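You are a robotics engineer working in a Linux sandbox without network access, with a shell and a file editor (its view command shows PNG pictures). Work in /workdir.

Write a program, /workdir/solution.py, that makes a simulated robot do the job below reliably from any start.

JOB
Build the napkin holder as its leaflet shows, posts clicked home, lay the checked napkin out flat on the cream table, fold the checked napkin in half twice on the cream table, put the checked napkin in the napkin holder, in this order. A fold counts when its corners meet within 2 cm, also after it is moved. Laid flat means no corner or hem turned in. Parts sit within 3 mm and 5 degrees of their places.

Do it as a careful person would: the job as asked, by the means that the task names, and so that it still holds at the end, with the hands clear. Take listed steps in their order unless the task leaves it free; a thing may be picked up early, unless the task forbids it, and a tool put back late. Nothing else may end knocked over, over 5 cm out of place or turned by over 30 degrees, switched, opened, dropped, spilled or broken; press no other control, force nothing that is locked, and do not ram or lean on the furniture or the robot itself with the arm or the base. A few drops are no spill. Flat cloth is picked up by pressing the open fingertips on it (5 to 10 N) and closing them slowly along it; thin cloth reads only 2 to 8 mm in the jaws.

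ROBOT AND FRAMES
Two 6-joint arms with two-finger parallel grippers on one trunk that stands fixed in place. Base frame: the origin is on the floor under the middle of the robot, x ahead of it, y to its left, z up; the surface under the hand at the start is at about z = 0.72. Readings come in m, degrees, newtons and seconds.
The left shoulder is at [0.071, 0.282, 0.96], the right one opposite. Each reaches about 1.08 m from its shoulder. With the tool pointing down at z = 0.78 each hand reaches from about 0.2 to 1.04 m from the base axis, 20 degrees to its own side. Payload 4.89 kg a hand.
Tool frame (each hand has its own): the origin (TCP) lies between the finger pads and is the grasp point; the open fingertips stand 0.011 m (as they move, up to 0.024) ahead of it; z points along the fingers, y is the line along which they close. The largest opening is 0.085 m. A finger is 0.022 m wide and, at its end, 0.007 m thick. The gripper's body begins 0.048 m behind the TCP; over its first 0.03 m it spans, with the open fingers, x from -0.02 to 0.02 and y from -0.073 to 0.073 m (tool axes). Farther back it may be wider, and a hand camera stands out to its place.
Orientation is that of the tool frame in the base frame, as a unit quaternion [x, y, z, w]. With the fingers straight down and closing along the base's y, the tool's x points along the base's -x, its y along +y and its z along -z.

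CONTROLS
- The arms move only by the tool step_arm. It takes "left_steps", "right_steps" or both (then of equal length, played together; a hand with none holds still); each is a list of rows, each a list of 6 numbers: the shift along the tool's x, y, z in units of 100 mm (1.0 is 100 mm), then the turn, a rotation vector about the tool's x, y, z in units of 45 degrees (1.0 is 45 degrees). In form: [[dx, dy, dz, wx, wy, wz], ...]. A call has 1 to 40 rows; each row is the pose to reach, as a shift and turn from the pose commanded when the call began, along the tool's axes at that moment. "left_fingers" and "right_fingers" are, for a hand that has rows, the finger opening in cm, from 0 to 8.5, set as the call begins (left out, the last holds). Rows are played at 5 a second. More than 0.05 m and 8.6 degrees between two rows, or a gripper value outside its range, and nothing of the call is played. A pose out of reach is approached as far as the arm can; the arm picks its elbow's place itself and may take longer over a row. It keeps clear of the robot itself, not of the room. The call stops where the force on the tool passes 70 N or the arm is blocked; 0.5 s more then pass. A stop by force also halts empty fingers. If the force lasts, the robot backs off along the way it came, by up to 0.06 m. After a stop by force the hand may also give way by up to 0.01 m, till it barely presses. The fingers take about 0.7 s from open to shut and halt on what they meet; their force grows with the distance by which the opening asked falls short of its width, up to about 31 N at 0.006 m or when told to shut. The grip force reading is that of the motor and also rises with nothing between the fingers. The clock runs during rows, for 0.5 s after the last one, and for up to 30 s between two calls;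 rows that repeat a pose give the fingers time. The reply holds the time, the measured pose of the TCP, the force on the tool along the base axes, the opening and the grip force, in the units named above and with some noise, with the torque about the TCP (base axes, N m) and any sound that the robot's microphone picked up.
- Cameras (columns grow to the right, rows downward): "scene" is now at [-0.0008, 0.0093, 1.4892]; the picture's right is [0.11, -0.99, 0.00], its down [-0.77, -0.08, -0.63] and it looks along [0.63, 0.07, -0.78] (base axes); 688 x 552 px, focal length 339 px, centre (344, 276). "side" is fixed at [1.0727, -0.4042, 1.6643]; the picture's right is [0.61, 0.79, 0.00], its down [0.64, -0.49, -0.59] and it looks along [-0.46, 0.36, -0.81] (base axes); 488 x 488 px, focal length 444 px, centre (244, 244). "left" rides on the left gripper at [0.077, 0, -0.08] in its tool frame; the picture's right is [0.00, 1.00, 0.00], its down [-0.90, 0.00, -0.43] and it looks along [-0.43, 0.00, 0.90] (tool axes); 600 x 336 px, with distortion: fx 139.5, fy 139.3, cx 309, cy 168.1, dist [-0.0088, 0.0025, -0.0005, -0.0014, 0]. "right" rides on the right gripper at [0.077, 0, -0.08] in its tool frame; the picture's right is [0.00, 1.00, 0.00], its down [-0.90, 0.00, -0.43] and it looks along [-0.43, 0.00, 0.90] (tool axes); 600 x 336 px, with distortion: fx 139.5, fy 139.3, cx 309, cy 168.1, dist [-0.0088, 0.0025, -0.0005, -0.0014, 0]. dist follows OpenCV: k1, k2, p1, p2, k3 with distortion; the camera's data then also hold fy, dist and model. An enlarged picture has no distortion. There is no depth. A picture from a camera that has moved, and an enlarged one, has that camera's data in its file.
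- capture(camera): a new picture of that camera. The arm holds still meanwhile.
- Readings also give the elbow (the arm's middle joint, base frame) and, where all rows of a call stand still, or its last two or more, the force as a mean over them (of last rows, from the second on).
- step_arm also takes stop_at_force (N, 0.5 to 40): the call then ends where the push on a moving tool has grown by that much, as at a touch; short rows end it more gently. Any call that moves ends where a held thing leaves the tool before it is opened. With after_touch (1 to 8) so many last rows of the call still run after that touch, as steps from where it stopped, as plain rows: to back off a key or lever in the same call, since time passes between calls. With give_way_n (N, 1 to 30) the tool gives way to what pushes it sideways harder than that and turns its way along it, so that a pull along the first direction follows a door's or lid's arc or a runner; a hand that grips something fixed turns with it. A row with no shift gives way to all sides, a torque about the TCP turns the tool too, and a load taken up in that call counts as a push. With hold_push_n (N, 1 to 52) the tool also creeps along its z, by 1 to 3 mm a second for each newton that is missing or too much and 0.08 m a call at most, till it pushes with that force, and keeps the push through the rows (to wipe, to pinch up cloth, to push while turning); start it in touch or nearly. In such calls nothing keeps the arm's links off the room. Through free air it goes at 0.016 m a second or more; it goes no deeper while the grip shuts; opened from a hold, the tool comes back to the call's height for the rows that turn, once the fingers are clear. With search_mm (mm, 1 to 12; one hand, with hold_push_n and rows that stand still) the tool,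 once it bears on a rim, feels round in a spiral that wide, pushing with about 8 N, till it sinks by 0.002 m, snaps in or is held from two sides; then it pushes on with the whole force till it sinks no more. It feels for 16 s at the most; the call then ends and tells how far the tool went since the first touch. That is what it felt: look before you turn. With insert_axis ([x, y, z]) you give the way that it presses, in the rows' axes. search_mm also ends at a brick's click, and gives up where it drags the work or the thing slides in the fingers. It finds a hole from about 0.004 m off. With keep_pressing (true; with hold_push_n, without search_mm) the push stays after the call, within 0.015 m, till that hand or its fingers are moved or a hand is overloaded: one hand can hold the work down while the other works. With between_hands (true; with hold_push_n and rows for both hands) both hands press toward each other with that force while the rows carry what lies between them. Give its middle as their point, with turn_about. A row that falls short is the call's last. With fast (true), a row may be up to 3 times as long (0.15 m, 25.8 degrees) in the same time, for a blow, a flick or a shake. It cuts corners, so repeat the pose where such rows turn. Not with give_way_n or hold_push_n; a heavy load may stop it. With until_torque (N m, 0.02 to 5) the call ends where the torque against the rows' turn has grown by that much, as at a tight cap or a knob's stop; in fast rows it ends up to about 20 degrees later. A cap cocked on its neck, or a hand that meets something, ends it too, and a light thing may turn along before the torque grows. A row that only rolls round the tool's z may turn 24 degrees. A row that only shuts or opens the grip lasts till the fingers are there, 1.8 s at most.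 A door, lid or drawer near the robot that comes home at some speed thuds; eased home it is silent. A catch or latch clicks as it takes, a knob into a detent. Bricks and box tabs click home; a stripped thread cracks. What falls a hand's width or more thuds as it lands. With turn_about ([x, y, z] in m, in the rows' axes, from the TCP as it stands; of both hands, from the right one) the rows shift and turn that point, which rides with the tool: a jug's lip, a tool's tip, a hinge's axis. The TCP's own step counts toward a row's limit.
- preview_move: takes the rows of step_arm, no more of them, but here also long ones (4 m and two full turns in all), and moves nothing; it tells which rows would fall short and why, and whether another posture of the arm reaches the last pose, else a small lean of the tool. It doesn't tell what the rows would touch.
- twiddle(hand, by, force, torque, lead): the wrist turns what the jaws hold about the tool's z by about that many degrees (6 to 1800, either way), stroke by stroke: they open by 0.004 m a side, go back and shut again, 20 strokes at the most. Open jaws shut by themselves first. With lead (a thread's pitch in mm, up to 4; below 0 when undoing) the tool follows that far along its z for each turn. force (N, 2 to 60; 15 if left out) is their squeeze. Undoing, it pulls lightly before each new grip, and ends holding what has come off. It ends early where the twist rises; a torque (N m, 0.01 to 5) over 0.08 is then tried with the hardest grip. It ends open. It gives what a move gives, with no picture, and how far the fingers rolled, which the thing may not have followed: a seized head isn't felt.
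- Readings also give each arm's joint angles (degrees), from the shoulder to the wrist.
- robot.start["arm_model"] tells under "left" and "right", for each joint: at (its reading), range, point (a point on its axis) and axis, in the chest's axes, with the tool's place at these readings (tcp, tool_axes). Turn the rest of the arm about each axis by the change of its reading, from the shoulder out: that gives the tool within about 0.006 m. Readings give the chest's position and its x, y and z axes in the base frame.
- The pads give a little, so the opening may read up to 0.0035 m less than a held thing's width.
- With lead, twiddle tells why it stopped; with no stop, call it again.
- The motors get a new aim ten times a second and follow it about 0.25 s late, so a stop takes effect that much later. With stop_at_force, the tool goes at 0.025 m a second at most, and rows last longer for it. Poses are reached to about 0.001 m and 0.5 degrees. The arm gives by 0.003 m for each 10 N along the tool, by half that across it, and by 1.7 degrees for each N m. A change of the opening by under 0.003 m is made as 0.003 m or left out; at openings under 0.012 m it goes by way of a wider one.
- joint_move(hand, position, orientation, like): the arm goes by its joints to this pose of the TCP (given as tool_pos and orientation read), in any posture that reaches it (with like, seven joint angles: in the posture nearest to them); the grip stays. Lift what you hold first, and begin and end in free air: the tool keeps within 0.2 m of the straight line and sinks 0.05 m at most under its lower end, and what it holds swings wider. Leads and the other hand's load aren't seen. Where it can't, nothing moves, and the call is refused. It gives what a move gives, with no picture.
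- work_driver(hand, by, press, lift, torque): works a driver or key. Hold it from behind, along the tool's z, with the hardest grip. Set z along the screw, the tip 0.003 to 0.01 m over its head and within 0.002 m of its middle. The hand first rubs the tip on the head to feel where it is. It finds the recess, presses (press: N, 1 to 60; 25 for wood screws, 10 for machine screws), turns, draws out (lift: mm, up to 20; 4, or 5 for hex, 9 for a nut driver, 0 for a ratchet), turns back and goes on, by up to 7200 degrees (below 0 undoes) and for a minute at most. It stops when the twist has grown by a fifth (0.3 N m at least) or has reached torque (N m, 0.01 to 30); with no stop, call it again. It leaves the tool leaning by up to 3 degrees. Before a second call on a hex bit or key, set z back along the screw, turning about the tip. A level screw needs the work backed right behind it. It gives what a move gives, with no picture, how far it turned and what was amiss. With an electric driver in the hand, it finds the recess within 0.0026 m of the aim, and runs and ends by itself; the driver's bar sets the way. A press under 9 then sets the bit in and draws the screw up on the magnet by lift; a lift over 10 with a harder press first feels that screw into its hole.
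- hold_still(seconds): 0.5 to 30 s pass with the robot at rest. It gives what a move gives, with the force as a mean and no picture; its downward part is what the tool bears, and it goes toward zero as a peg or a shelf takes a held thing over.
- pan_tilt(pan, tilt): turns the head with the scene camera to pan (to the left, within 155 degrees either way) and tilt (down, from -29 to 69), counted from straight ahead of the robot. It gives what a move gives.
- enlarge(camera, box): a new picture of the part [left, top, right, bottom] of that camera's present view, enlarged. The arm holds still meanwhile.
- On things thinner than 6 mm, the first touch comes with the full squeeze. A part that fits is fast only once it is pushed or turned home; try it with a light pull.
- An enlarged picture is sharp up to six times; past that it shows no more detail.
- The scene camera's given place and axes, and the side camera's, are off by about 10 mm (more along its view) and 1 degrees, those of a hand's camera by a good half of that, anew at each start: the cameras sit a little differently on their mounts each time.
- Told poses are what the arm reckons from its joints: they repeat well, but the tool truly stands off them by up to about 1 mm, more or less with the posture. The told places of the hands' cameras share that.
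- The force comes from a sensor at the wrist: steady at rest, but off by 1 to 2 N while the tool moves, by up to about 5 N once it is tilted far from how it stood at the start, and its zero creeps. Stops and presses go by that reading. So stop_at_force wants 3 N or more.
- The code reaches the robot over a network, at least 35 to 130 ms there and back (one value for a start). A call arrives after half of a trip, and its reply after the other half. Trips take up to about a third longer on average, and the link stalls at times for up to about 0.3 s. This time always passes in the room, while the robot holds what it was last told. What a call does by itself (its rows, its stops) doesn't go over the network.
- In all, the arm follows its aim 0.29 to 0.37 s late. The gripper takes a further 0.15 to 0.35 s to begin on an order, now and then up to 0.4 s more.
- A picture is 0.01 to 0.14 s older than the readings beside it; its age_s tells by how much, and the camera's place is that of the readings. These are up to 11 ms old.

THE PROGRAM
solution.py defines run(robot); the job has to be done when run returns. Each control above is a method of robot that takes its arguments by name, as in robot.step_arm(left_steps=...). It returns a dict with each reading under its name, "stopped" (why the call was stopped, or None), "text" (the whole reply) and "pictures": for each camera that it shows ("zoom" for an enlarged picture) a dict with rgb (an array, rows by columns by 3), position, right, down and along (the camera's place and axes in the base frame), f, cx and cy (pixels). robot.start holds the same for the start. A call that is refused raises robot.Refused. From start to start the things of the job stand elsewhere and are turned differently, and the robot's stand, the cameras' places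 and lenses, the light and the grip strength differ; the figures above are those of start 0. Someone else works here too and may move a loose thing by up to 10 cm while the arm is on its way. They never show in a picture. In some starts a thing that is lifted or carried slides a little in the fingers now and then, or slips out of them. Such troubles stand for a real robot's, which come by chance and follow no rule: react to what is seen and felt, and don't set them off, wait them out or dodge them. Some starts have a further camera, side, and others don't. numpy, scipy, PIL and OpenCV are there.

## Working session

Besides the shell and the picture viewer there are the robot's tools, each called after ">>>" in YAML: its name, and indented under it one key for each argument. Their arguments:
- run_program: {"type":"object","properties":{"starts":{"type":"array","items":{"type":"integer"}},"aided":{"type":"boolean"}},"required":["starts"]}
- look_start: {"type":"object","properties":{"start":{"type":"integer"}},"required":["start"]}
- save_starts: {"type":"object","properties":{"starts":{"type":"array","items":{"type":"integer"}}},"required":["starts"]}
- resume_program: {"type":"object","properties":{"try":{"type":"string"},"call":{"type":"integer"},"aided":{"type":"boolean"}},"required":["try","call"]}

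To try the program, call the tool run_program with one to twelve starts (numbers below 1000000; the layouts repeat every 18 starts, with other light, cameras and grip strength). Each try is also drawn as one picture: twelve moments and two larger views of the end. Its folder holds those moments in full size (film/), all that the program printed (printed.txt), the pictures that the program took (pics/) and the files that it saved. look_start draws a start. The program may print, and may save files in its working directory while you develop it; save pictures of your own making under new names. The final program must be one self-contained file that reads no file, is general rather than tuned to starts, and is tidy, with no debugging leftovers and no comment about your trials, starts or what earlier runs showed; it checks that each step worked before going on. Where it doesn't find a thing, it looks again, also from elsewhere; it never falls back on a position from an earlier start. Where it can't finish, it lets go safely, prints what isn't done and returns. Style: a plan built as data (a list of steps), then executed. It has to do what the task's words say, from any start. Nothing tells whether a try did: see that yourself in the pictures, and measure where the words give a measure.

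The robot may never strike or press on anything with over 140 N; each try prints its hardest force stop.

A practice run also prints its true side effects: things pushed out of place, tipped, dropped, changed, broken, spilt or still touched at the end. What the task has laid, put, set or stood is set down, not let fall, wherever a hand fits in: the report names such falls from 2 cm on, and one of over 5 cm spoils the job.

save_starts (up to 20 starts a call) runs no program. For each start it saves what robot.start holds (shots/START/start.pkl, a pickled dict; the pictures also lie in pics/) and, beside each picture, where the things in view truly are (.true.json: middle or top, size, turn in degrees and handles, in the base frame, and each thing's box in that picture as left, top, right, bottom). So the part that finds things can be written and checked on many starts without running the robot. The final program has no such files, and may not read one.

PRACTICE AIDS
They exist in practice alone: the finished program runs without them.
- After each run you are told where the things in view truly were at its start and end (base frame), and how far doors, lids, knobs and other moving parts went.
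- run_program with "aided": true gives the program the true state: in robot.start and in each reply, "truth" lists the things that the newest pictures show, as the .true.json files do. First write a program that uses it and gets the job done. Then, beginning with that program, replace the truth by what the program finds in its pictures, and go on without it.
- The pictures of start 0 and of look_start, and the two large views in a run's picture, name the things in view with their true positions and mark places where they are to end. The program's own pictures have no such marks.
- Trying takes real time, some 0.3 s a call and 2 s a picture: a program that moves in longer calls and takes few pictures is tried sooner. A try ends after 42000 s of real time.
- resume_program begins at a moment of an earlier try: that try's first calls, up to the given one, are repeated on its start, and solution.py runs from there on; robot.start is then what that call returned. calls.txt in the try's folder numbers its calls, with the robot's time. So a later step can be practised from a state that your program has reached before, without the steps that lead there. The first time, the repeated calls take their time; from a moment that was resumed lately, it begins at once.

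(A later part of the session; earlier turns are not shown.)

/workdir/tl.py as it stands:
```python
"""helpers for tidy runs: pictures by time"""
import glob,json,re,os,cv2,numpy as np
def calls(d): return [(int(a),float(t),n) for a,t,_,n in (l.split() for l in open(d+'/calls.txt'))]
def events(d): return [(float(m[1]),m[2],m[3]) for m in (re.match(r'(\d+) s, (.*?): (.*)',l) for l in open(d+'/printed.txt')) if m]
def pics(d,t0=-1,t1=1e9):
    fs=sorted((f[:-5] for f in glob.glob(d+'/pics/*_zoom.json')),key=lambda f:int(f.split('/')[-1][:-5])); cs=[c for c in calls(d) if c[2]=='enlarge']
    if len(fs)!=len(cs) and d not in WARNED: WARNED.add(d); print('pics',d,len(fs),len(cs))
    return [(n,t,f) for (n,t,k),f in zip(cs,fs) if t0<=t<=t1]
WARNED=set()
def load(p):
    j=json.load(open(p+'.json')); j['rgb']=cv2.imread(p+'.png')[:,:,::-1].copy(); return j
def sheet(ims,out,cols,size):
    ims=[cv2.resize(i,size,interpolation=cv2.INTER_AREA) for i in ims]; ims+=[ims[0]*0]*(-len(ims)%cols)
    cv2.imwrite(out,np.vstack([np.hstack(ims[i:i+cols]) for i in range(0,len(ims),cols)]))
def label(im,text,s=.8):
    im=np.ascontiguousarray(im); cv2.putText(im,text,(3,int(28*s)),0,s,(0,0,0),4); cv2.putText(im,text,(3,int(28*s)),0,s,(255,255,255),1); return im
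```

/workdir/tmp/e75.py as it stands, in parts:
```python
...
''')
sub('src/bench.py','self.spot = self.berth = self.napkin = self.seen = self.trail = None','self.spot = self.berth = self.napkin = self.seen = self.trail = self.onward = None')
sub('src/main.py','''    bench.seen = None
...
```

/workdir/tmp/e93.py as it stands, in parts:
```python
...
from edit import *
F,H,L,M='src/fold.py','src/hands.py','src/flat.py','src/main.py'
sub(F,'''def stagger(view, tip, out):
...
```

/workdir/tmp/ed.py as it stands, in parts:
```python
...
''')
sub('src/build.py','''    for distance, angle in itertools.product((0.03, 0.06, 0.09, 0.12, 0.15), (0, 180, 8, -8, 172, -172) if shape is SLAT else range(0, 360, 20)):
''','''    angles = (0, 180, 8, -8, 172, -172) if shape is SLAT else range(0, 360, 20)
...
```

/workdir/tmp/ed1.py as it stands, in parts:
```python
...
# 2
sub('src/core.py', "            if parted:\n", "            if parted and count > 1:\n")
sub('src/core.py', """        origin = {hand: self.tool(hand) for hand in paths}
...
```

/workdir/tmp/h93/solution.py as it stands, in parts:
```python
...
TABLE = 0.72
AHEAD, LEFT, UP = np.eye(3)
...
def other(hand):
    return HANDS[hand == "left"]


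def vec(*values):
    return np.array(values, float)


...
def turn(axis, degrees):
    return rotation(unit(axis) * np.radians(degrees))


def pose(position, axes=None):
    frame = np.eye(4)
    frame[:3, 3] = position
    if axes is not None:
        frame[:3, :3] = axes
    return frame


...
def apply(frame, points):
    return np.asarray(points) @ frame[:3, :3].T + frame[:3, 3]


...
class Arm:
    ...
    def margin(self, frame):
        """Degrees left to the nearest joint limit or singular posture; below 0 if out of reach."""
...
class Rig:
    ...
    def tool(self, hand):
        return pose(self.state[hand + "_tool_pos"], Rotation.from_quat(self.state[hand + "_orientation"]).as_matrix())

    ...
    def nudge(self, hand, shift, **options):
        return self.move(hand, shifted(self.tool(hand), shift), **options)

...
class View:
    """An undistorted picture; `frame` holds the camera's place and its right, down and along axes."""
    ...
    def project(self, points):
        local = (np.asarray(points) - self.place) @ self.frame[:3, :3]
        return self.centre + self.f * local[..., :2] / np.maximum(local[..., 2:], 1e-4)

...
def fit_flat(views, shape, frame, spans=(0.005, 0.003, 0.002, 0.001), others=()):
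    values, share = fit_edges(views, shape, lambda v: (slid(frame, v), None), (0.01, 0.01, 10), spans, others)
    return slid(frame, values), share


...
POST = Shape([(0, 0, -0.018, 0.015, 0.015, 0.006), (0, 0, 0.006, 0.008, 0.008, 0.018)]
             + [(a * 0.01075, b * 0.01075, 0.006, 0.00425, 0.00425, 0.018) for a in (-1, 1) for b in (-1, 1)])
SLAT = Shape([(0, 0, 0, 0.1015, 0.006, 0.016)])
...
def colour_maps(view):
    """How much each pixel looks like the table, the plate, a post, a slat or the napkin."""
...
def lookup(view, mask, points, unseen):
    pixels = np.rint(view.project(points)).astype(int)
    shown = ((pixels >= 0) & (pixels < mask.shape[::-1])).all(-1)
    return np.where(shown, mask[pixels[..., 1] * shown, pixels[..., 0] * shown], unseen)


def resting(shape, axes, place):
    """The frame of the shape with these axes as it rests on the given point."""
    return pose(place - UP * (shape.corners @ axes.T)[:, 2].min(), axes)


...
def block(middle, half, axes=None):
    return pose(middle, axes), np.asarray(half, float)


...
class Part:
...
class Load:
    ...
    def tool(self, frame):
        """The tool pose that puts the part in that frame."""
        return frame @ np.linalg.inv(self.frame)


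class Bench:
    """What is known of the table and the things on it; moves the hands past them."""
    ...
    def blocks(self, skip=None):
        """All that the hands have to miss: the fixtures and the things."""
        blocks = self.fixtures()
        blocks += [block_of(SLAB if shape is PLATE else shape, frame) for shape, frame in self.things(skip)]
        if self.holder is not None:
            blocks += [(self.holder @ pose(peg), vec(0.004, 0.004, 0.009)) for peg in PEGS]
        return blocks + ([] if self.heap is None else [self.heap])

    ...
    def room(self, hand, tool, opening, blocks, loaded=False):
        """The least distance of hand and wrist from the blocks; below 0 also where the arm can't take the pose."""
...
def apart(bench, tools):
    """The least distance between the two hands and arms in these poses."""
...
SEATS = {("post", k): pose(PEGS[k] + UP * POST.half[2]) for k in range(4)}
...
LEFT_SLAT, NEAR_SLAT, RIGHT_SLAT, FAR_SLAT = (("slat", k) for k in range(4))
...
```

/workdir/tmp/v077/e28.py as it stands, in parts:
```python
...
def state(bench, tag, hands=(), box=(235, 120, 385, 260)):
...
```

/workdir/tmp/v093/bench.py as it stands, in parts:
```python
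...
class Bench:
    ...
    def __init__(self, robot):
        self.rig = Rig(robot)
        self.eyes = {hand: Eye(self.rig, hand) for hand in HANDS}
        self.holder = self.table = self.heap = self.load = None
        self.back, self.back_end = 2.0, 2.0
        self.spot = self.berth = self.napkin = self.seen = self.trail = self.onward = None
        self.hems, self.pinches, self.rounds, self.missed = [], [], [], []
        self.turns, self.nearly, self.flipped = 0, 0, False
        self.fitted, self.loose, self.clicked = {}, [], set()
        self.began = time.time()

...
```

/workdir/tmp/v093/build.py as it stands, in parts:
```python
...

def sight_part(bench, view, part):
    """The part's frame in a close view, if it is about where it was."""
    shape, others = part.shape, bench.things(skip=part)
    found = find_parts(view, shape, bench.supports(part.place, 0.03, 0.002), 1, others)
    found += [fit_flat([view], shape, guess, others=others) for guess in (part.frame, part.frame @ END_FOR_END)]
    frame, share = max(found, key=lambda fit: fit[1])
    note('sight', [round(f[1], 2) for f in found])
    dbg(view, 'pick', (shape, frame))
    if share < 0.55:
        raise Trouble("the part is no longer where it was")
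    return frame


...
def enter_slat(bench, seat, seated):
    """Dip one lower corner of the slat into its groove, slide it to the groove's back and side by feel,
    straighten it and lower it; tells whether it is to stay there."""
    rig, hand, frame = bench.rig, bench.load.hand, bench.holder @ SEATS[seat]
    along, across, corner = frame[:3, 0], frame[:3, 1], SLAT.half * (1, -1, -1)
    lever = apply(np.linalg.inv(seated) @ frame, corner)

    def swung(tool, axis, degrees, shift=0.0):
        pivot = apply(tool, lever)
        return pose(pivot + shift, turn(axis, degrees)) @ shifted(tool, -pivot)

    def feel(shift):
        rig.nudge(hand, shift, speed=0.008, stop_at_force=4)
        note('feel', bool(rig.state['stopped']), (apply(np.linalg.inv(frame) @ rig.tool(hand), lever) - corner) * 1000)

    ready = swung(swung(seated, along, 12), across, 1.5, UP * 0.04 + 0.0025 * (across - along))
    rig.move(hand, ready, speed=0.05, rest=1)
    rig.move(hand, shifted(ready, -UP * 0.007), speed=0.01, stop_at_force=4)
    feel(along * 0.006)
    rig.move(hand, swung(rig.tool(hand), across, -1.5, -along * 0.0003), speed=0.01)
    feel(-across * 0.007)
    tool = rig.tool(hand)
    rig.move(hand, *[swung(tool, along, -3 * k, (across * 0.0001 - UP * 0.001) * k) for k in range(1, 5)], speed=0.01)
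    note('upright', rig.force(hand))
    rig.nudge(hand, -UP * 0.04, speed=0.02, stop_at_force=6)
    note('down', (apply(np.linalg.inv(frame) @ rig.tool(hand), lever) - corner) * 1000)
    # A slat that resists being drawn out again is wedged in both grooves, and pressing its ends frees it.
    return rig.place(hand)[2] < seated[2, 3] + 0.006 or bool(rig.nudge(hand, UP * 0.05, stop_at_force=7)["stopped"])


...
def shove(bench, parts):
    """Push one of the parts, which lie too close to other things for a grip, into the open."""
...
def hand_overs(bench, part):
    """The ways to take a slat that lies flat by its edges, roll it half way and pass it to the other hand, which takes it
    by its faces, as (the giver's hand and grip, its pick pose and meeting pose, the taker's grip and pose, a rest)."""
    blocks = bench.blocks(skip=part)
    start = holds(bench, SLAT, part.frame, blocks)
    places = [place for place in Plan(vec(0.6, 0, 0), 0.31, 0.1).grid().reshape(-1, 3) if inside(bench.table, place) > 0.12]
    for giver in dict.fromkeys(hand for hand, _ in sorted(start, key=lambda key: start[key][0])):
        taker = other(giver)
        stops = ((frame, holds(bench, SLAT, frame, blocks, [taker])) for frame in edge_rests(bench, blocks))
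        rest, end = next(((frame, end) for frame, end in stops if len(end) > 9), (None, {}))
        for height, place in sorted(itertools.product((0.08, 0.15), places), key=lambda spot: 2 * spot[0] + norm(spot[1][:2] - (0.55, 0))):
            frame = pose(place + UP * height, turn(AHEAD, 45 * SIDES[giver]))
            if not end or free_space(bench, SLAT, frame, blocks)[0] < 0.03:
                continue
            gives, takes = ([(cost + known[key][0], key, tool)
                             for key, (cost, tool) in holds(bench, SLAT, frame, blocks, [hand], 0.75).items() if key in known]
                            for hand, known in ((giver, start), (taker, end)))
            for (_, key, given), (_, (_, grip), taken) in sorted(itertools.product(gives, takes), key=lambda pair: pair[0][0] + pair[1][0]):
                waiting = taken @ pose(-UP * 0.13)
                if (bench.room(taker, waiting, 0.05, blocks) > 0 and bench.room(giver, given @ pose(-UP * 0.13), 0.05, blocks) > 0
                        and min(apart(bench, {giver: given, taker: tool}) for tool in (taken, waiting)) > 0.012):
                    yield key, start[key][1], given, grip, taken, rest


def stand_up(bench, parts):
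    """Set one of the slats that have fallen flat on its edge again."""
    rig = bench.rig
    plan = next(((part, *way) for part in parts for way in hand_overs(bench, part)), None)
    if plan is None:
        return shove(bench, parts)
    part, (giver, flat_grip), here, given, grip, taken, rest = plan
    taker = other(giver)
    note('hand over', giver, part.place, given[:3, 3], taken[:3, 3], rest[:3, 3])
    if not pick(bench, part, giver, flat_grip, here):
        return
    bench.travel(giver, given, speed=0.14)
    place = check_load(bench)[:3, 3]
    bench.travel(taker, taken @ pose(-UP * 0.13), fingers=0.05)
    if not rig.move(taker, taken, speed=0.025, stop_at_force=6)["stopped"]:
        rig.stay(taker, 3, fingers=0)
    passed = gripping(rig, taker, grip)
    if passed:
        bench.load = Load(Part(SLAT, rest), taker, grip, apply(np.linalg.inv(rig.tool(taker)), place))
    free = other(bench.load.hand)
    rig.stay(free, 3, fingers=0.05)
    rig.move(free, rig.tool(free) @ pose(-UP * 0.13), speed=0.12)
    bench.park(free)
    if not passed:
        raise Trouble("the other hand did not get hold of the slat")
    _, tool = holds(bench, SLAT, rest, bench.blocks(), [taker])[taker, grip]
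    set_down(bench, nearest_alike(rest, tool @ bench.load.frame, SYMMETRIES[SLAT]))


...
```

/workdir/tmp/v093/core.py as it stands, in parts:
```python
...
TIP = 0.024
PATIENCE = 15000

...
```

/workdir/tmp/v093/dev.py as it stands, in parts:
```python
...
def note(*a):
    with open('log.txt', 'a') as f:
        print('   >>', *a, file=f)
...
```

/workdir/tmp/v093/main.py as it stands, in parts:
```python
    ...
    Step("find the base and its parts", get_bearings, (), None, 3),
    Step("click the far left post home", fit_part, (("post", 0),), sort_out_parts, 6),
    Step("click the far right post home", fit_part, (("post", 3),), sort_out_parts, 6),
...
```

View /workdir/tmp/s5.png

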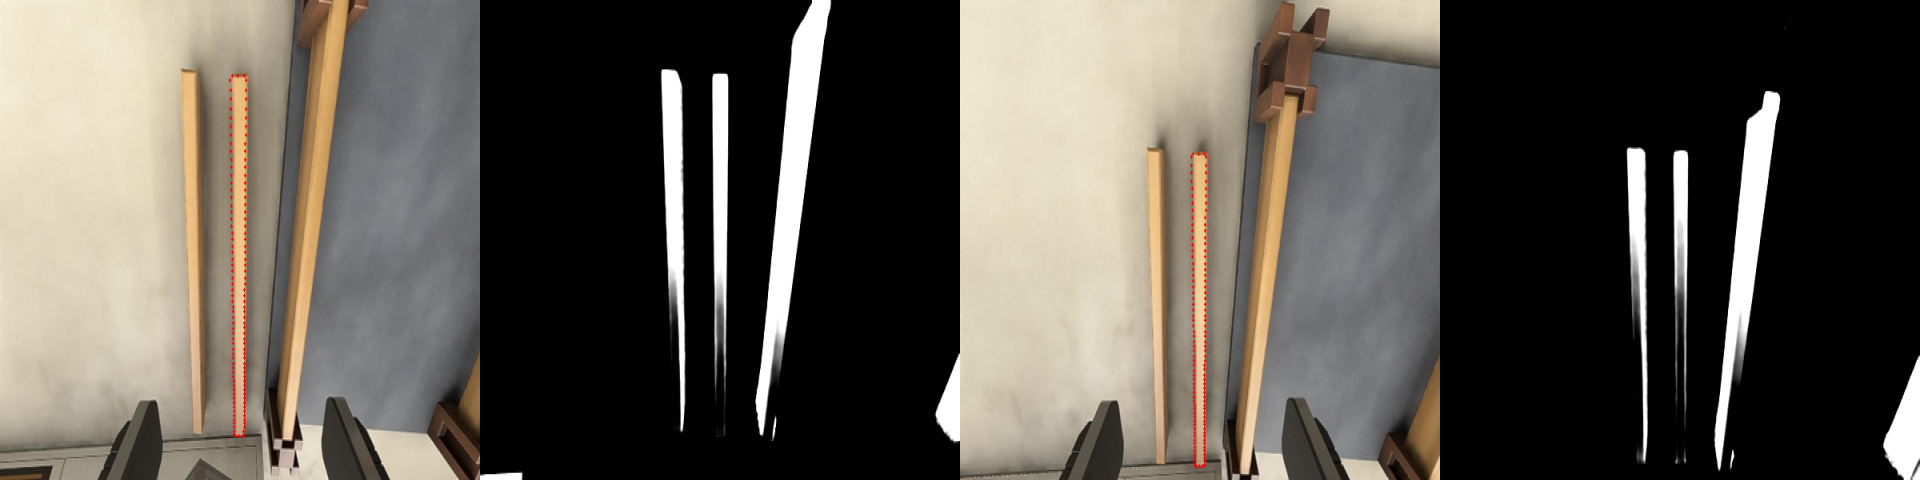

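```bash
cd /workdir && export OMP_NUM_THREADS=1 OPENBLAS_NUM_THREADS=1; python3 - <<'E'
p='src/build.py'; s=open(p).read()
def sub(a,b):
    global s
    assert s.count(a)==1,a
    s=s.replace(a,b)
sub('''def sight_part(bench, view, part):''','''def end_shift(view, frame):
    """How far a slat's frame is off along its length, if its colour ends sharply elsewhere than the frame has it."""
    mask, shifts = colour_maps(view)[SLAT], np.linspace(-0.036, 0.036, 73)
    height = UP * (abs(frame[2, :3]) @ SLAT.half)

    def oak(reach):
        middles = frame[:3, 3] + np.outer(shifts + reach, frame[:3, 0])
        return np.minimum(*(lookup(view, mask, middles + side * height, np.nan) for side in (1, -1)))

    steps = np.nansum([oak(end * (SLAT.half[0] - 0.002)) - oak(end * (SLAT.half[0] + 0.002)) for end in (1, -1)], axis=0)
    if steps.max() < max(0, steps[abs(shifts) < 0.0005].max()) + 0.7:
        return 0.0
    return shifts[ndimage.gaussian_filter1d(steps, 1.5).argmax()]


def sight_part(bench, view, part):''')
sub('''    note('sight', [round(f[1], 2) for f in found])
''','''    shift = end_shift(view, frame) if shape is SLAT else 0.0
    if shift:
        frame, share = fit_flat([view], shape, frame @ pose(AHEAD * shift), others=others)
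    note('sight', [round(f[1], 2) for f in found])
''')
sub('''@ rig.tool(hand), lever) - corner) * 1000)

    ready''','''@ rig.tool(hand), lever) - corner) * 1000)
        return bool(rig.state["stopped"])

    ready''')
sub('''    feel(along * 0.006)
''','''    backed_up = feel(along * 0.006)
''')
sub('''    feel(-across * 0.007)
''','''    if not feel(-across * 0.007) and not backed_up:
        rig.nudge(hand, UP * 0.03, speed=0.06)
        return False
''')
open(p,'w').write(s)
E
./strip.py
cat > tmp/s6.py <<'E'
import sys,pickle,glob; sys.path[:0]=['.']
import tl
from solution import *
np.set_printoptions(precision=3,suppress=True,linewidth=150)
d='runs/093_start186'; T=pickle.load(open('tmp/trim186.pk','rb'))
true=resting(SLAT,turn(UP,4),vec(.662,-.269,TABLE))
for n,t,p in tl.pics(d,286,290):
    v=View(tl.load(p),*T['right'])
    for dx in (0,-.005,-.03,.03):
        f,s=fit_flat([v],SLAT,true@pose((dx,0,0))); e=end_shift(v,f); print(n,dx,e,fit_flat([v],SLAT,f@pose(AHEAD*e))[0][:3,3])
N=0; ims=[]; miss=0
for p in sorted(glob.glob('runs/0[6-9]*/d*_pick.pkl'))[-760:]:
    dd,th=pickle.load(open(p,'rb'))
    if len(th[0][0])!=1: continue
    v=View.__new__(View); vars(v).update(dd); v.logs=np.log(cv2.GaussianBlur(v.rgb.astype(np.float32),(0,0),.7)+12); v.fingers=[]
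    f=th[0][1]; e=end_shift(v,f); N+=1
    if e:
        g,s=fit_flat([v],SLAT,f@pose(AHEAD*e)); print(p,round(e*1000),round(1000*(g-f)[:3,3]@f[:3,0],1),round(fit_flat([v],SLAT,f)[1],2),round(s,2),flush=True)
        im=v.rgb[:,:,::-1].copy()
        for fr,c in ((f,(0,0,255)),(g,(0,160,0))):
            for q in v.project(apply(fr,SLAT.corners)): cv2.circle(im,tuple(q.astype(int).tolist()),2,c,-1)
        ims.append(tl.label(im,p[5:22],.5))
print(N)
if ims: tl.sheet(ims[:15],'tmp/s6.png',5,(380,420))
E
(timeout 50 python3 tmp/s6.py > tmp/s6.log 2>&1 &)
cat > tmp/s7.py <<'E'
import sys,pickle,time; sys.path[:0]=['.']
from solution import *
np.set_printoptions(precision=3,suppress=True,linewidth=200)
class R: start=pickle.load(open('shots/11/start.pkl','rb'))
b=Bench(R); B=vec(.84,-.205,TABLE); b.holder=pose(B+UP*.012); b.fitted={s:(POST if s[0]=='post' else SLAT) for s in SEATS if s not in (NEAR_SLAT,FAR_SLAT)}; b.back=B[0]+.147
b.table=np.array([B+vec(x,y,0) for x,y in((-.245,-1.2),(.32,-1.2),(.32,.66),(-.245,.66))]); b.heap=block(vec(.856,.144,TABLE),(.1,.12,.07))
part=Part(SLAT,resting(SLAT,turn(UP,-8)@turn(AHEAD,90),vec(.814,-.373,TABLE))); b.loose=[part,Part(SLAT,resting(SLAT,turn(UP,-152),vec(.838,-.555,TABLE)))]
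t=time.time(); last=None; k=0
for (giver,g),here,given,grip,taken,rest in hand_overs(b,part):
    f=given@np.linalg.inv(g.frame); key=tuple(f[:3,3].round(2)); k=k+1 if key==last else 0; last=key
    if k<3: print(round(time.time()-t,1),giver,f[:3,3],'giv',given[:3,3],given[:3,2],given[:3,0],'tak',taken[:3,3],taken[:3,2],taken[:3,0],'apart %.3f'%apart(b,{giver:given,other(giver):taken}),'margins',[round(b.rig.arms[other(giver)].margin(taken@pose(-UP*z))) for z in (0,.06,.13)],'room %.3f'%b.room(other(giver),taken,.05,b.blocks(skip=part)),flush=True)
    if time.time()-t>20: break
E
timeout 30 python3 tmp/s7.py; for f in $(grep -l "hand over" runs/*/log.txt); do echo $f; grep -A22 "hand over" $f | grep -E "hand over|'stop_at_force': 6|TROUBLE" | cut -c1-250 | head -6; done; sleep 3; cat tmp/s6.log
```

```text
undefined set()
unused top []
unused attrs set()
2898 lines; long []
0.2 right [ 0.79 -0.21  0.8 ] giv [ 0.798 -0.226  0.816] [-0.342  0.664 -0.664] [-0.94  -0.242  0.242] tak [ 0.777 -0.199  0.811] [ 0.643 -0.542 -0.542] [0.766 0.455 0.455] apart 0.012 margins [45, 47, 46] room 0.011
0.2 right [ 0.79 -0.21  0.8 ] giv [ 0.798 -0.226  0.816] [-0.342  0.664 -0.664] [-0.94  -0.242  0.242] tak [ 0.777 -0.199  0.811] [ 0.643 -0.542 -0.542] [-0.766 -0.455 -0.455] apart 0.012 margins [45, 53, 61] room 0.011
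0.2 right [ 0.79 -0.21  0.8 ] giv [ 0.798 -0.226  0.816] [-0.342  0.664 -0.664] [-0.94  -0.242  0.242] tak [ 0.76 -0.2   0.81] [ 0.    -0.707 -0.707] [-1.  0.  0.] apart 0.018 margins [30, 29, 28] room 0.019
0.5 right [ 0.79 -0.01  0.87] giv [ 0.752 -0.026  0.886] [ 0.342  0.664 -0.664] [ 0.94  -0.242  0.242] tak [ 0.79 -0.    0.88] [ 0.    -0.707 -0.707] [-1.  0.  0.] apart 0.018 margins [26, 25, 25] room 0.056
0.5 right [ 0.79 -0.01  0.87] giv [ 0.752 -0.026  0.886] [ 0.342  0.664 -0.664] [ 0.94  -0.242  0.242] tak [0.79  0.007 0.887] [ 0.    -0.707 -0.707] [-1.  0.  0.] apart 0.019 margins [26, 25, 25] room 0.061
0.5 right [ 0.79 -0.01  0.87] giv [ 0.752 -0.026  0.886] [ 0.342  0.664 -0.664] [ 0.94  -0.242  0.242] tak [0.814 0.002 0.882] [ 0.342 -0.664 -0.664] [0.94  0.242 0.242] apart 0.020 margins [25, 22, 18] room 0.056
0.9 right [0.79 0.09 0.87] giv [0.752 0.074 0.886] [ 0.342  0.664 -0.664] [ 0.94  -0.242  0.242] tak [0.79 0.1  0.88] [ 0.    -0.707 -0.707] [-1.  0.  0.] apart 0.018 margins [25, 25, 25] room 0.054
0.9 right [0.79 0.09 0.87] giv [0.752 0.074 0.886] [ 0.342  0.664 -0.664] [ 0.94  -0.242  0.242] tak [0.796 0.102 0.882] [-0.342 -0.664 -0.664] [-0.94   0.242  0.242] apart 0.028 margins [28, 29, 13] room 0.054
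0.9 right [0.79 0.09 0.87] giv [0.752 0.074 0.886] [ 0.342  0.664 -0.664] [ 0.94  -0.242  0.242] tak [0.79  0.107 0.887] [ 0.    -0.707 -0.707] [-1.  0.  0.] apart 0.019 margins [25, 25, 25] room 0.061
1.2 right [ 0.79 -0.11  0.87] giv [ 0.798 -0.126  0.886] [-0.342  0.664 -0.664] [-0.94  -0.242  0.242] tak [ 0.777 -0.099  0.881] [ 0.643 -0.542 -0.542] [0.766 0.455 0.455] apart 0.012 margins [43, 42, 41] room 0.068
1.2 right [ 0.79 -0.11  0.87] giv [ 0.798 -0.126  0.886] [-0.342  0.664 -0.664] [-0.94  -0.242  0.242] tak [ 0.777 -0.099  0.881] [ 0.643 -0.542 -0.542] [-0.766 -0.455 -0.455] apart 0.012 margins [56, 55, 53] room 0.068
1.2 right [ 0.79 -0.11  0.87] giv [ 0.798 -0.126  0.886] [-0.342  0.664 -0.664] [-0.94  -0.242  0.242] tak [ 0.76 -0.1   0.88] [ 0.    -0.707 -0.707] [-1.  0.  0.] apart 0.018 margins [27, 27, 26] room 0.064
1.5 right [0.79 0.19 0.87] giv [0.752 0.174 0.886] [ 0.342  0.664 -0.664] [ 0.94  -0.242  0.242] tak [0.79 0.2  0.88] [ 0.    -0.707 -0.707] [-1.  0.  0.] apart 0.018 margins [25, 26, 27] room 0.054
1.5 right [0.79 0.19 0.87] giv [0.752 0.174 0.886] [ 0.342  0.664 -0.664] [ 0.94  -0.242  0.242] tak [0.796 0.202 0.882] [-0.342 -0.664 -0.664] [-0.94   0.242  0.242] apart 0.028 margins [31, 31, 11] room 0.054
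1.6 right [0.79 0.19 0.87] giv [0.752 0.174 0.886] [ 0.342  0.664 -0.664] [ 0.94  -0.242  0.242] tak [0.79  0.207 0.887] [ 0.    -0.707 -0.707] [-1.  0.  0.] apart 0.019 margins [25, 26, 27] room 0.061
1.9 right [ 0.79 -0.21  0.87] giv [ 0.798 -0.226  0.886] [-0.342  0.664 -0.664] [-0.94  -0.242  0.242] tak [ 0.777 -0.199  0.881] [ 0.643 -0.542 -0.542] [0.766 0.455 0.455] apart 0.012 margins [47, 47, 46] room 0.077
1.9 right [ 0.79 -0.21  0.87] giv [ 0.798 -0.226  0.886] [-0.342  0.664 -0.664] [-0.94  -0.242  0.242] tak [ 0.777 -0.199  0.881] [ 0.643 -0.542 -0.542] [-0.766 -0.455 -0.455] apart 0.012 margins [52, 60, 61] room 0.077
1.9 right [ 0.79 -0.21  0.87] giv [ 0.798 -0.226  0.886] [-0.342  0.664 -0.664] [-0.94  -0.242  0.242] tak [ 0.76 -0.2   0.88] [ 0.    -0.707 -0.707] [-1.  0.  0.] apart 0.018 margins [30, 29, 28] room 0.086
2.2 right [ 0.79 -0.31  0.87] giv [ 0.82  -0.325  0.885] [ 0.     0.707 -0.707] [-1.  0.  0.] tak [ 0.784 -0.298  0.882] [ 0.342 -0.664 -0.664] [0.94  0.242 0.242] apart 0.016 margins [30, 43, 41] room 0.070
2.2 right [ 0.79 -0.31  0.87] giv [ 0.82  -0.325  0.885] [ 0.     0.707 -0.707] [-1.  0.  0.] tak [ 0.784 -0.298  0.882] [ 0.342 -0.664 -0.664] [-0.94  -0.242 -0.242] apart 0.016 margins [30, 44, 45] room 0.070
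2.2 right [ 0.79 -0.31  0.87] giv [ 0.82  -0.325  0.885] [ 0.     0.707 -0.707] [-1.  0.  0.] tak [ 0.777 -0.299  0.881] [ 0.643 -0.542 -0.542] [0.766 0.455 0.455] apart 0.025 margins [37, 50, 50] room 0.070
runs/061_start95/log.txt
   >> hand over right [0.5564 0.0531 0.726 ] [ 0.6515 -0.0265  0.8165] [ 0.69   -0.0001  0.8099] [ 0.5696 -0.0046  0.736 ]
runs/064_start118/log.txt
   >> hand over right [ 0.6894 -0.1965  0.726 ] [ 0.7215 -0.1265  0.8165] [ 0.7841 -0.0985  0.8115] [ 0.8497 -0.1241  0.736 ]
#177 t=296.4 real=376 step_arm {'stop_at_force': 6, 'left_steps': 27} | l [0.7849, -0.0989, 0.8116] F[0.4, 1.5, -1.9] o=0.0504 g=0.1 
runs/065_start120/log.txt
   >> hand over right [0.6011 0.0994 0.726 ] [0.6215 0.0735 0.8165] [0.69   0.0999 0.8099] [0.7993 0.2242 0.736 ]
runs/065_start124/log.txt
   >> hand over right [ 0.5207 -0.1956  0.726 ] [ 0.53   -0.0248  0.8148] [ 0.59   -0.0001  0.8099] [0.5501 0.176  0.736 ]
#203 t=353.8 real=375 step_arm {'stop_at_force': 6, 'left_steps': 27} | l [0.5895, -0.0015, 0.8099] F[0.2, -0.4, -0.7] o=0.0504 g=0.1 
runs/065_start129/log.txt
   >> hand over right [ 0.7161 -0.2816  0.726 ] [ 0.59   -0.0248  0.8848] [0.5541 0.0015 0.8815] [0.52   0.0445 0.736 ]
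#292 t=600.4 real=619 step_arm {'stop_at_force': 6, 'left_steps': 26} | l [0.5549, 0.0011, 0.882] F[-2.1, -3.1, -0.5] o=0.05 g=0.0 
runs/076_start134/log.txt
   >> hand over right [ 0.7295 -0.2893  0.726 ] [ 0.59   -0.0248  0.8848] [0.5541 0.0015 0.8815] [ 0.5204 -0.0561  0.736 ]
#240 t=380.4 real=423 step_arm {'stop_at_force': 6, 'left_steps': 27} | l [0.5553, 0.002, 0.882] F[-0.4, -1.9, -1.1] o=0.0503 g=0.0 
runs/076_start136/log.txt
   >> hand over right [ 0.8133 -0.6684  0.726 ] [ 0.79   -0.1248  0.8148] [ 0.7541 -0.0985  0.8115] [ 0.67  -0.304  0.736]
#233 t=383.7 real=417 step_arm {'stop_at_force': 6, 'left_steps': 26} | l [0.7539, -0.0995, 0.8122] F[0.4, -0.6, -1.3] o=0.0505 g=0.2 
runs/076_start138/log.txt
   >> hand over right [0.5539 0.0511 0.726 ] [0.6515 0.0735 0.8165] [0.69   0.0999 0.8099] [0.798  0.2306 0.736 ]
#197 t=388.1 real=375 step_arm {'stop_at_force': 6, 'left_steps': 26} | l [0.6918, 0.1009, 0.8104] F[0.2, 0.3, 1.7] o=0.0503 g=0.0 
runs/077_start144/log.txt
   >> hand over right [ 0.6966 -0.2164  0.726 ] [ 0.5515 -0.1265  0.8165] [ 0.59   -0.1001  0.8099] [0.5014 0.045  0.736 ]
#281 t=580.5 real=576 step_arm {'stop_at_force': 6, 'left_steps': 27} | l [0.5904, -0.1012, 0.8092] F[1.2, -0.5, 0.6] o=0.0504 g=0.0 
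runs/077_start149/log.txt
   >> hand over right [0.5842 0.0525 0.726 ] [ 0.6215 -0.0265  0.8165] [ 0.69   -0.0001  0.8099] [ 0.5696 -0.005   0.736 ]
#150 t=262.8 real=286 step_arm {'stop_at_force': 6, 'left_steps': 27} | l [0.6896, -0.0017, 0.81] F[0.9, 0.2, 1.4] o=0.0504 g=0.1 
182 0 0.0 [ 0.662 -0.268  0.736]
182 -0.005 0.0 [ 0.662 -0.268  0.736]
182 -0.03 0.028000000000000004 [ 0.662 -0.268  0.736]
182 0.03 -0.032 [ 0.662 -0.268  0.736]
184 0 0.0 [ 0.662 -0.268  0.736]
184 -0.005 0.0030000000000000027 [ 0.662 -0.268  0.736]
184 -0.03 0.028000000000000004 [ 0.662 -0.268  0.736]
184 0.03 -0.032 [ 0.662 -0.268  0.736]
runs/062_start91/d060_pick.pkl -2 -1.5 0.73 0.72
runs/064_start113/d055_pick.pkl 32 31.9 0.63 0.59
runs/064_start113/d056_pick.pkl -31 -32.3 0.58 0.7
runs/064_start113/d060_pick.pkl 31 31.3 0.7 0.7
runs/064_start113/d061_pick.pkl -31 -31.9 0.66 0.79
runs/065_start121/d050_pick.pkl -29 -30.3 0.5 0.76
runs/065_start121/d052_pick.pkl -29 -29.9 0.48 0.65
runs/065_start121/d053_pick.pkl 3 1.7 0.7 0.71
runs/065_start121/d063_pick.pkl -1 0.0 0.71 0.72
runs/065_start123/d058_pick.pkl -2 -0.0 0.61 0.61
runs/076_start133/d058_pick.pkl -2 0.0 0.9 0.9
runs/076_start141/d036_pick.pkl -3 -3.9 0.81 0.87
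runs/076_start141/d061_pick.pkl -2 -0.1 0.56 0.55
runs/077_start146/d064_pick.pkl -2 -0.0 0.84 0.84
runs/077_start149/d039_pick.pkl 2 2.3 0.69 0.66
runs/077_start155/d057_pick.pkl 2 2.8 0.89 0.89
runs/091_start157/d066_pick.pkl -2 -0.0 0.68 0.68
```

```bash
cd /workdir && export OMP_NUM_THREADS=1 OPENBLAS_NUM_THREADS=1; (timeout 60 python3 tmp/hc93.py 191 > tmp/hc93c.log 2>&1 &); tail -1 tmp/s6.log; ls src *.py *.sh | tr '\n' ' '; tail -32 runs/090_start147/solution.py | cut -c1-330; cat src/resume*.py 2>/dev/null | head -40 | cut -c1-300
```

```text
372
cl.py ds.py edit.py last.sh lg.py lib.py mk.py mkdev.sh mock.py mont.py rs.py show.sh solution.py st.py strip.py t1.py t2.py t3.py t4.py t5.py t6.py t7.py t8.py t9.py tl.py  src: bench.py build.py cl0.py cl1.py cloth.py core.py d1.py dev.py dev0.py dev2.py e1.py e10.py e11.py e12.py e13.py e14.py e15.py e16.py e17.py e18.py e19.py e2.py e20.py e21.py e22.py e23.py e24.py e25.py e26.py e27.py e28.py e29.py e3.py e4.py e5.py e6.py e7.py e8.py e9.py eye.py face.py find.py fit.py flat.py fold.py hands.py m1.py m2.py main.py outline.py page.py room.py rs.py x1.py x2.py x3.py x4.py         tool = bench.eyes[hand].aim(middle, distance, facing(0, 0, -side * 25), 0.07)
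        bench.travel(hand, tool, fingers=0.085)
        view = bench.eyes[hand].look(area(middle, 0.24, 0))
    napkin, whole = trace(view, middle, lambda p: inside(bench.table, p) > -0.02)
    dbg_cloth(bench, view, napkin, whole)
    return napkin
def old_napkin(bench, run, number):
    d = pickle.load(open(f'/workdir/runs/{run}/d{number:03d}_cloth.pkl', 'rb'))[0]
    v = View.__new__(View); v.__dict__.update(d); v.fingers = [(Shape(b), f) for b, f in d['fingers']]
    v.logs = np.log(cv2.GaussianBlur(v.rgb.astype(np.float32), (0, 0), 0.7) + 12)
    return trace(v, bench.napkin, lambda p: inside(bench.table, p) > -0.02)[0]
def close_up(bench, tag, hands):
    dbg_hands(bench, tag, hands, (245, 135, 373, 215))
    t = truth(bench.rig, 'checked napkin'); c = np.array(t[0]['own_corners']); o = at_height((bench.rig.place('left') + bench.rig.place('right')) / 2, TABLE)
    print(f'{tag:6s}', [round(1000 * bench.rig.opening(h), 1) for h in HANDS], ' '.join('(%d %d %d)' % tuple(np.round(1000 * (x - o))) for x in c))
def queued():
    lines = open('/workdir/tmp/queue.txt').read().strip().split('\n')
    open('/workdir/tmp/queue.txt', 'w').write('\n'.join(lines[1:]))
    print(lines[0]); exec(lines[0], globals())

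RUN, PIC = '077_start147', 82
def run(robot):
    queued()
    bench = revive(robot, RUN, PIC); rig = bench.rig; bench.seen = old_napkin(bench, RUN, PIC)
    bench.holder = pose(vec(.661, -.198, bench.holder[2, 3]), bench.holder[:3, :3])
    G = globals(); hov = hover; G['AGAIN'] = False
    def quick(b, t, h):
        if max(gap_between(rig.tool(k), v)[1] for k, v in t.items()) > 25: return hov(b, t, h)
        glide(b, [raised(t, 0.1)], 0.15, fingers=0.038)
    G['hover'] = quick
    try: fold_again(bench)
    finally: print("".join(l[6:].split(" tool")[0].strip() + "\n" for l in open("log.txt") if l.startswith("   >>") and l.split()[1] in ('hem', 'pinch', 'thick', 'down')))
```

View /workdir/tmp/s6.png

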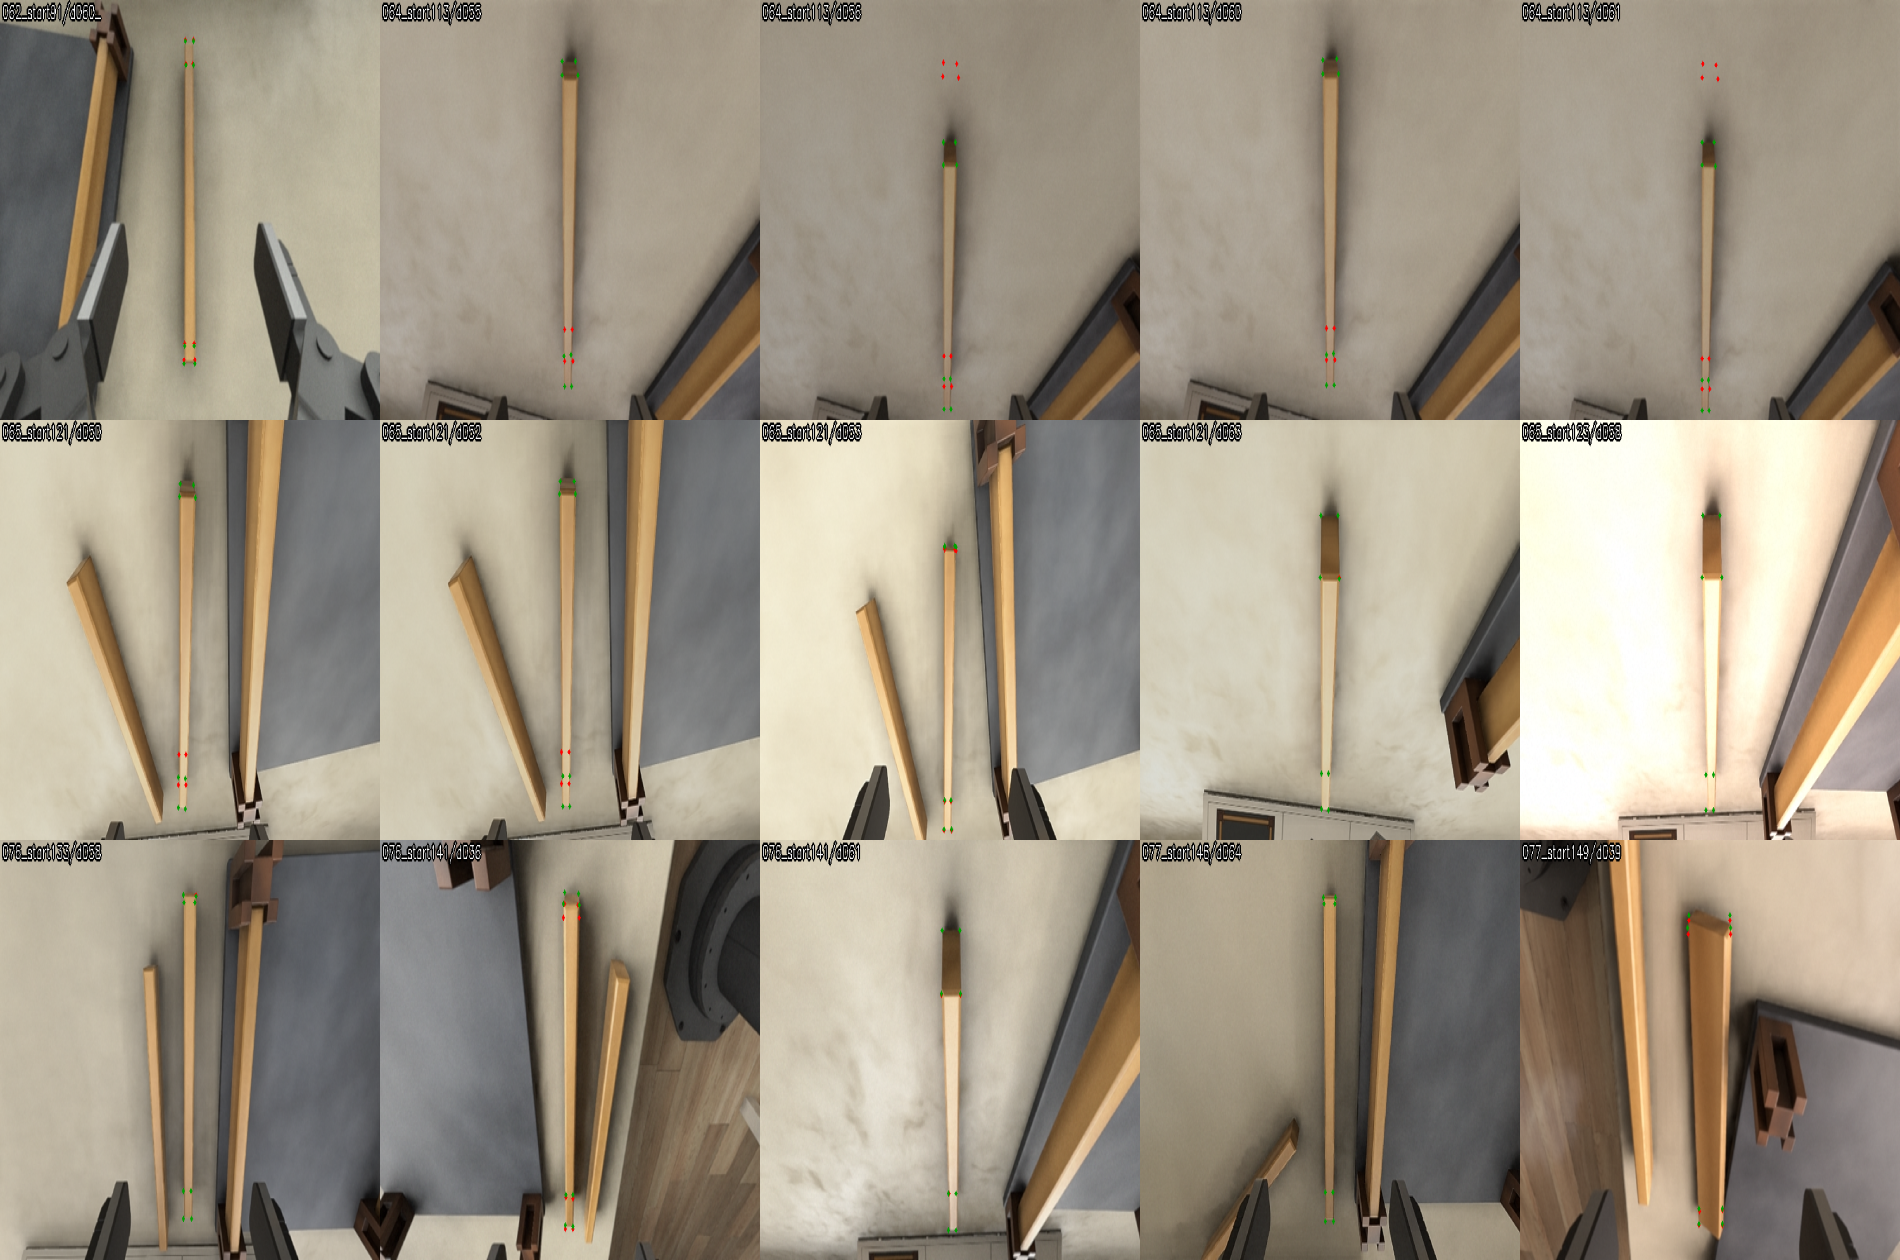

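```bash
cd /workdir && export OMP_NUM_THREADS=1 OPENBLAS_NUM_THREADS=1; python3 - <<'E'
def sub(p,a,b):
    s=open(p).read(); assert s.count(a)>=1,a
    open(p,'w').write(s.replace(a,b))
B='src/build.py'
sub(B,'steps[abs(shifts) < 0.0005]','steps[abs(shifts) < 0.0035]')
sub(B,'''                waiting = taken @ pose(-UP * 0.13)
                if (bench.room(taker, waiting, 0.05, blocks) > 0 and''','''                waiting, lengthwise = taken @ pose(-UP * 0.13), (given - taken)[0]
                if min(abs(lengthwise[3]), abs(lengthwise[3] + TIP * lengthwise[2])) < 0.026:
                    continue
                if (bench.room(taker, waiting, 0.05, blocks) > 0 and''')
sub(B,'''    """Set one of the slats that have fallen flat on its edge again."""
    rig = bench.rig
    plan = next(((part, *way) for part in parts for way in hand_overs(bench, part)), None)
    if plan is None:
        return shove(bench, parts)
    part, (giver, flat_grip), here, given, grip, taken, rest = plan
''','''    """Set one of the slats that have fallen flat on its edge again, in another way after each failed hand-over."""
    rig = bench.rig
    plans = list(itertools.islice(((part, *way) for part in parts for way in hand_overs(bench, part)), 1 + 4 * bench.fumbles))
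    if not plans:
        return shove(bench, parts)
    part, (giver, flat_grip), here, given, grip, taken, rest = plans[-1]
''')
sub(B,'''    if not passed:
''','''    if not passed:
        bench.fumbles += 1
''')
sub('src/bench.py','self.fitted, self.loose, self.clicked = {}, [], set()','self.fitted, self.loose, self.clicked, self.fumbles = {}, [], set(), 0')
sub('src/main.py','sort_out_parts, 6)','sort_out_parts, 10)')
sub('src/core.py','PATIENCE = 15000','PATIENCE = 36000')
E
./strip.py && cp solution.py tmp/final.py; sed -i 's/time.time()-t>20/time.time()-t>.6/' tmp/s7.py; python3 tmp/s7.py | cut -c1-230; cat tmp/hc93c.log; cat src/rs.py | head -24 | cut -c1-400; grep -n "time_left" src/{core,eye,fit,find,outline,bench,build,hands,room,flat,fold,main}.py
```

```text
undefined set()
unused top []
unused attrs set()
2901 lines; long []
0.2 right [ 0.79 -0.21  0.8 ] giv [ 0.798 -0.226  0.816] [-0.342  0.664 -0.664] [-0.94  -0.242  0.242] tak [ 0.76 -0.2   0.81] [ 0.    -0.707 -0.707] [-1.  0.  0.] apart 0.018 margins [30, 29, 28] room 0.019
0.2 right [ 0.79 -0.21  0.8 ] giv [ 0.798 -0.226  0.816] [-0.342  0.664 -0.664] [-0.94  -0.242  0.242] tak [ 0.754 -0.198  0.812] [ 0.342 -0.664 -0.664] [-0.94  -0.242 -0.242] apart 0.028 margins [44, 42, 41] room 0.015
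0.2 right [ 0.79 -0.21  0.8 ] giv [ 0.798 -0.226  0.816] [-0.342  0.664 -0.664] [-0.94  -0.242  0.242] tak [ 0.73 -0.2   0.81] [ 0.    -0.707 -0.707] [-1.  0.  0.] apart 0.046 margins [30, 29, 28] room 0.016
0.4 right [ 0.79 -0.01  0.87] giv [ 0.752 -0.026  0.886] [ 0.342  0.664 -0.664] [ 0.94  -0.242  0.242] tak [ 0.79 -0.    0.88] [ 0.    -0.707 -0.707] [-1.  0.  0.] apart 0.018 margins [26, 25, 25] room 0.056
0.4 right [ 0.79 -0.01  0.87] giv [ 0.752 -0.026  0.886] [ 0.342  0.664 -0.664] [ 0.94  -0.242  0.242] tak [0.79  0.007 0.887] [ 0.    -0.707 -0.707] [-1.  0.  0.] apart 0.019 margins [26, 25, 25] room 0.061
0.4 right [ 0.79 -0.01  0.87] giv [ 0.752 -0.026  0.886] [ 0.342  0.664 -0.664] [ 0.94  -0.242  0.242] tak [0.814 0.002 0.882] [ 0.342 -0.664 -0.664] [0.94  0.242 0.242] apart 0.020 margins [25, 22, 18] room 0.056
0.7 right [0.79 0.09 0.87] giv [0.752 0.074 0.886] [ 0.342  0.664 -0.664] [ 0.94  -0.242  0.242] tak [0.79 0.1  0.88] [ 0.    -0.707 -0.707] [-1.  0.  0.] apart 0.018 margins [25, 25, 25] room 0.054
runs/093_start191 left 4 0.93 [5.7 0.  4.7]
runs/093_start191 right 4 0.93 [-0.9  0.1  7.3]
class Revived:
    def __init__(self, robot, start): self._r, self.start = robot, start
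    def __getattr__(self, n): return getattr(self._r, n)
def revive(robot, run, number):
    "a Bench as it was at picture `number` of that run"
    s = pickle.load(open(f'/workdir/runs/{run}/d{number:03d}_state.pk', 'rb'))
    start = dict(pickle.load(open('/workdir/shots/0/start.pkl', 'rb'))); start.update({k: v for k, v in robot.start.items() if k != 'pictures'})
    if 'eyes' not in s:
        start['pictures'] = {h: robot.capture(camera=h)['pictures'][h] for h in HANDS}
    bench = Bench(Revived(robot, start))
    if 'eyes' in s:
        for h in HANDS:
            e = bench.eyes[h]; e.mount, e.trim, e.white, e.lens.f, e.lens.centre = s['eyes'][h]
        bench.fitted = {k: POST if k[0] == 'post' else SLAT for k in s['fitted']}
        for k, v in s['more'].items(): setattr(bench, k, v)
    else:
        for l in open(f'/workdir/runs/{run}/log.txt'):
            if '>> calib' in l:
                bench.eyes[l.split()[2]].trim = jolted(np.eye(4), np.array(l.split('[')[1].split(']')[0].split(), float) / 1000)
        bench.fitted = {k: POST if k[0] == 'post' else SLAT for k in SEATS}
    bench.table, bench.holder, bench.spot, bench.trail = s['table'], s['holder'], s['spot'], s['trail']
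    bench.back, bench.back_end = s['back']
    bench.napkin = None if s['middle'] is None else at_height(s['middle'], TABLE)
    return bench
src/bench.py:66:    def time_left(self):
src/flat.py:375:        if bench.time_left() < 0:
src/fold.py:386:    if spread > MEETING - margin * np.clip(bench.time_left() / 10000, 0, 1):
src/main.py:54:            if failures[step.name] >= step.attempts or bench.time_left() < 1500:
```

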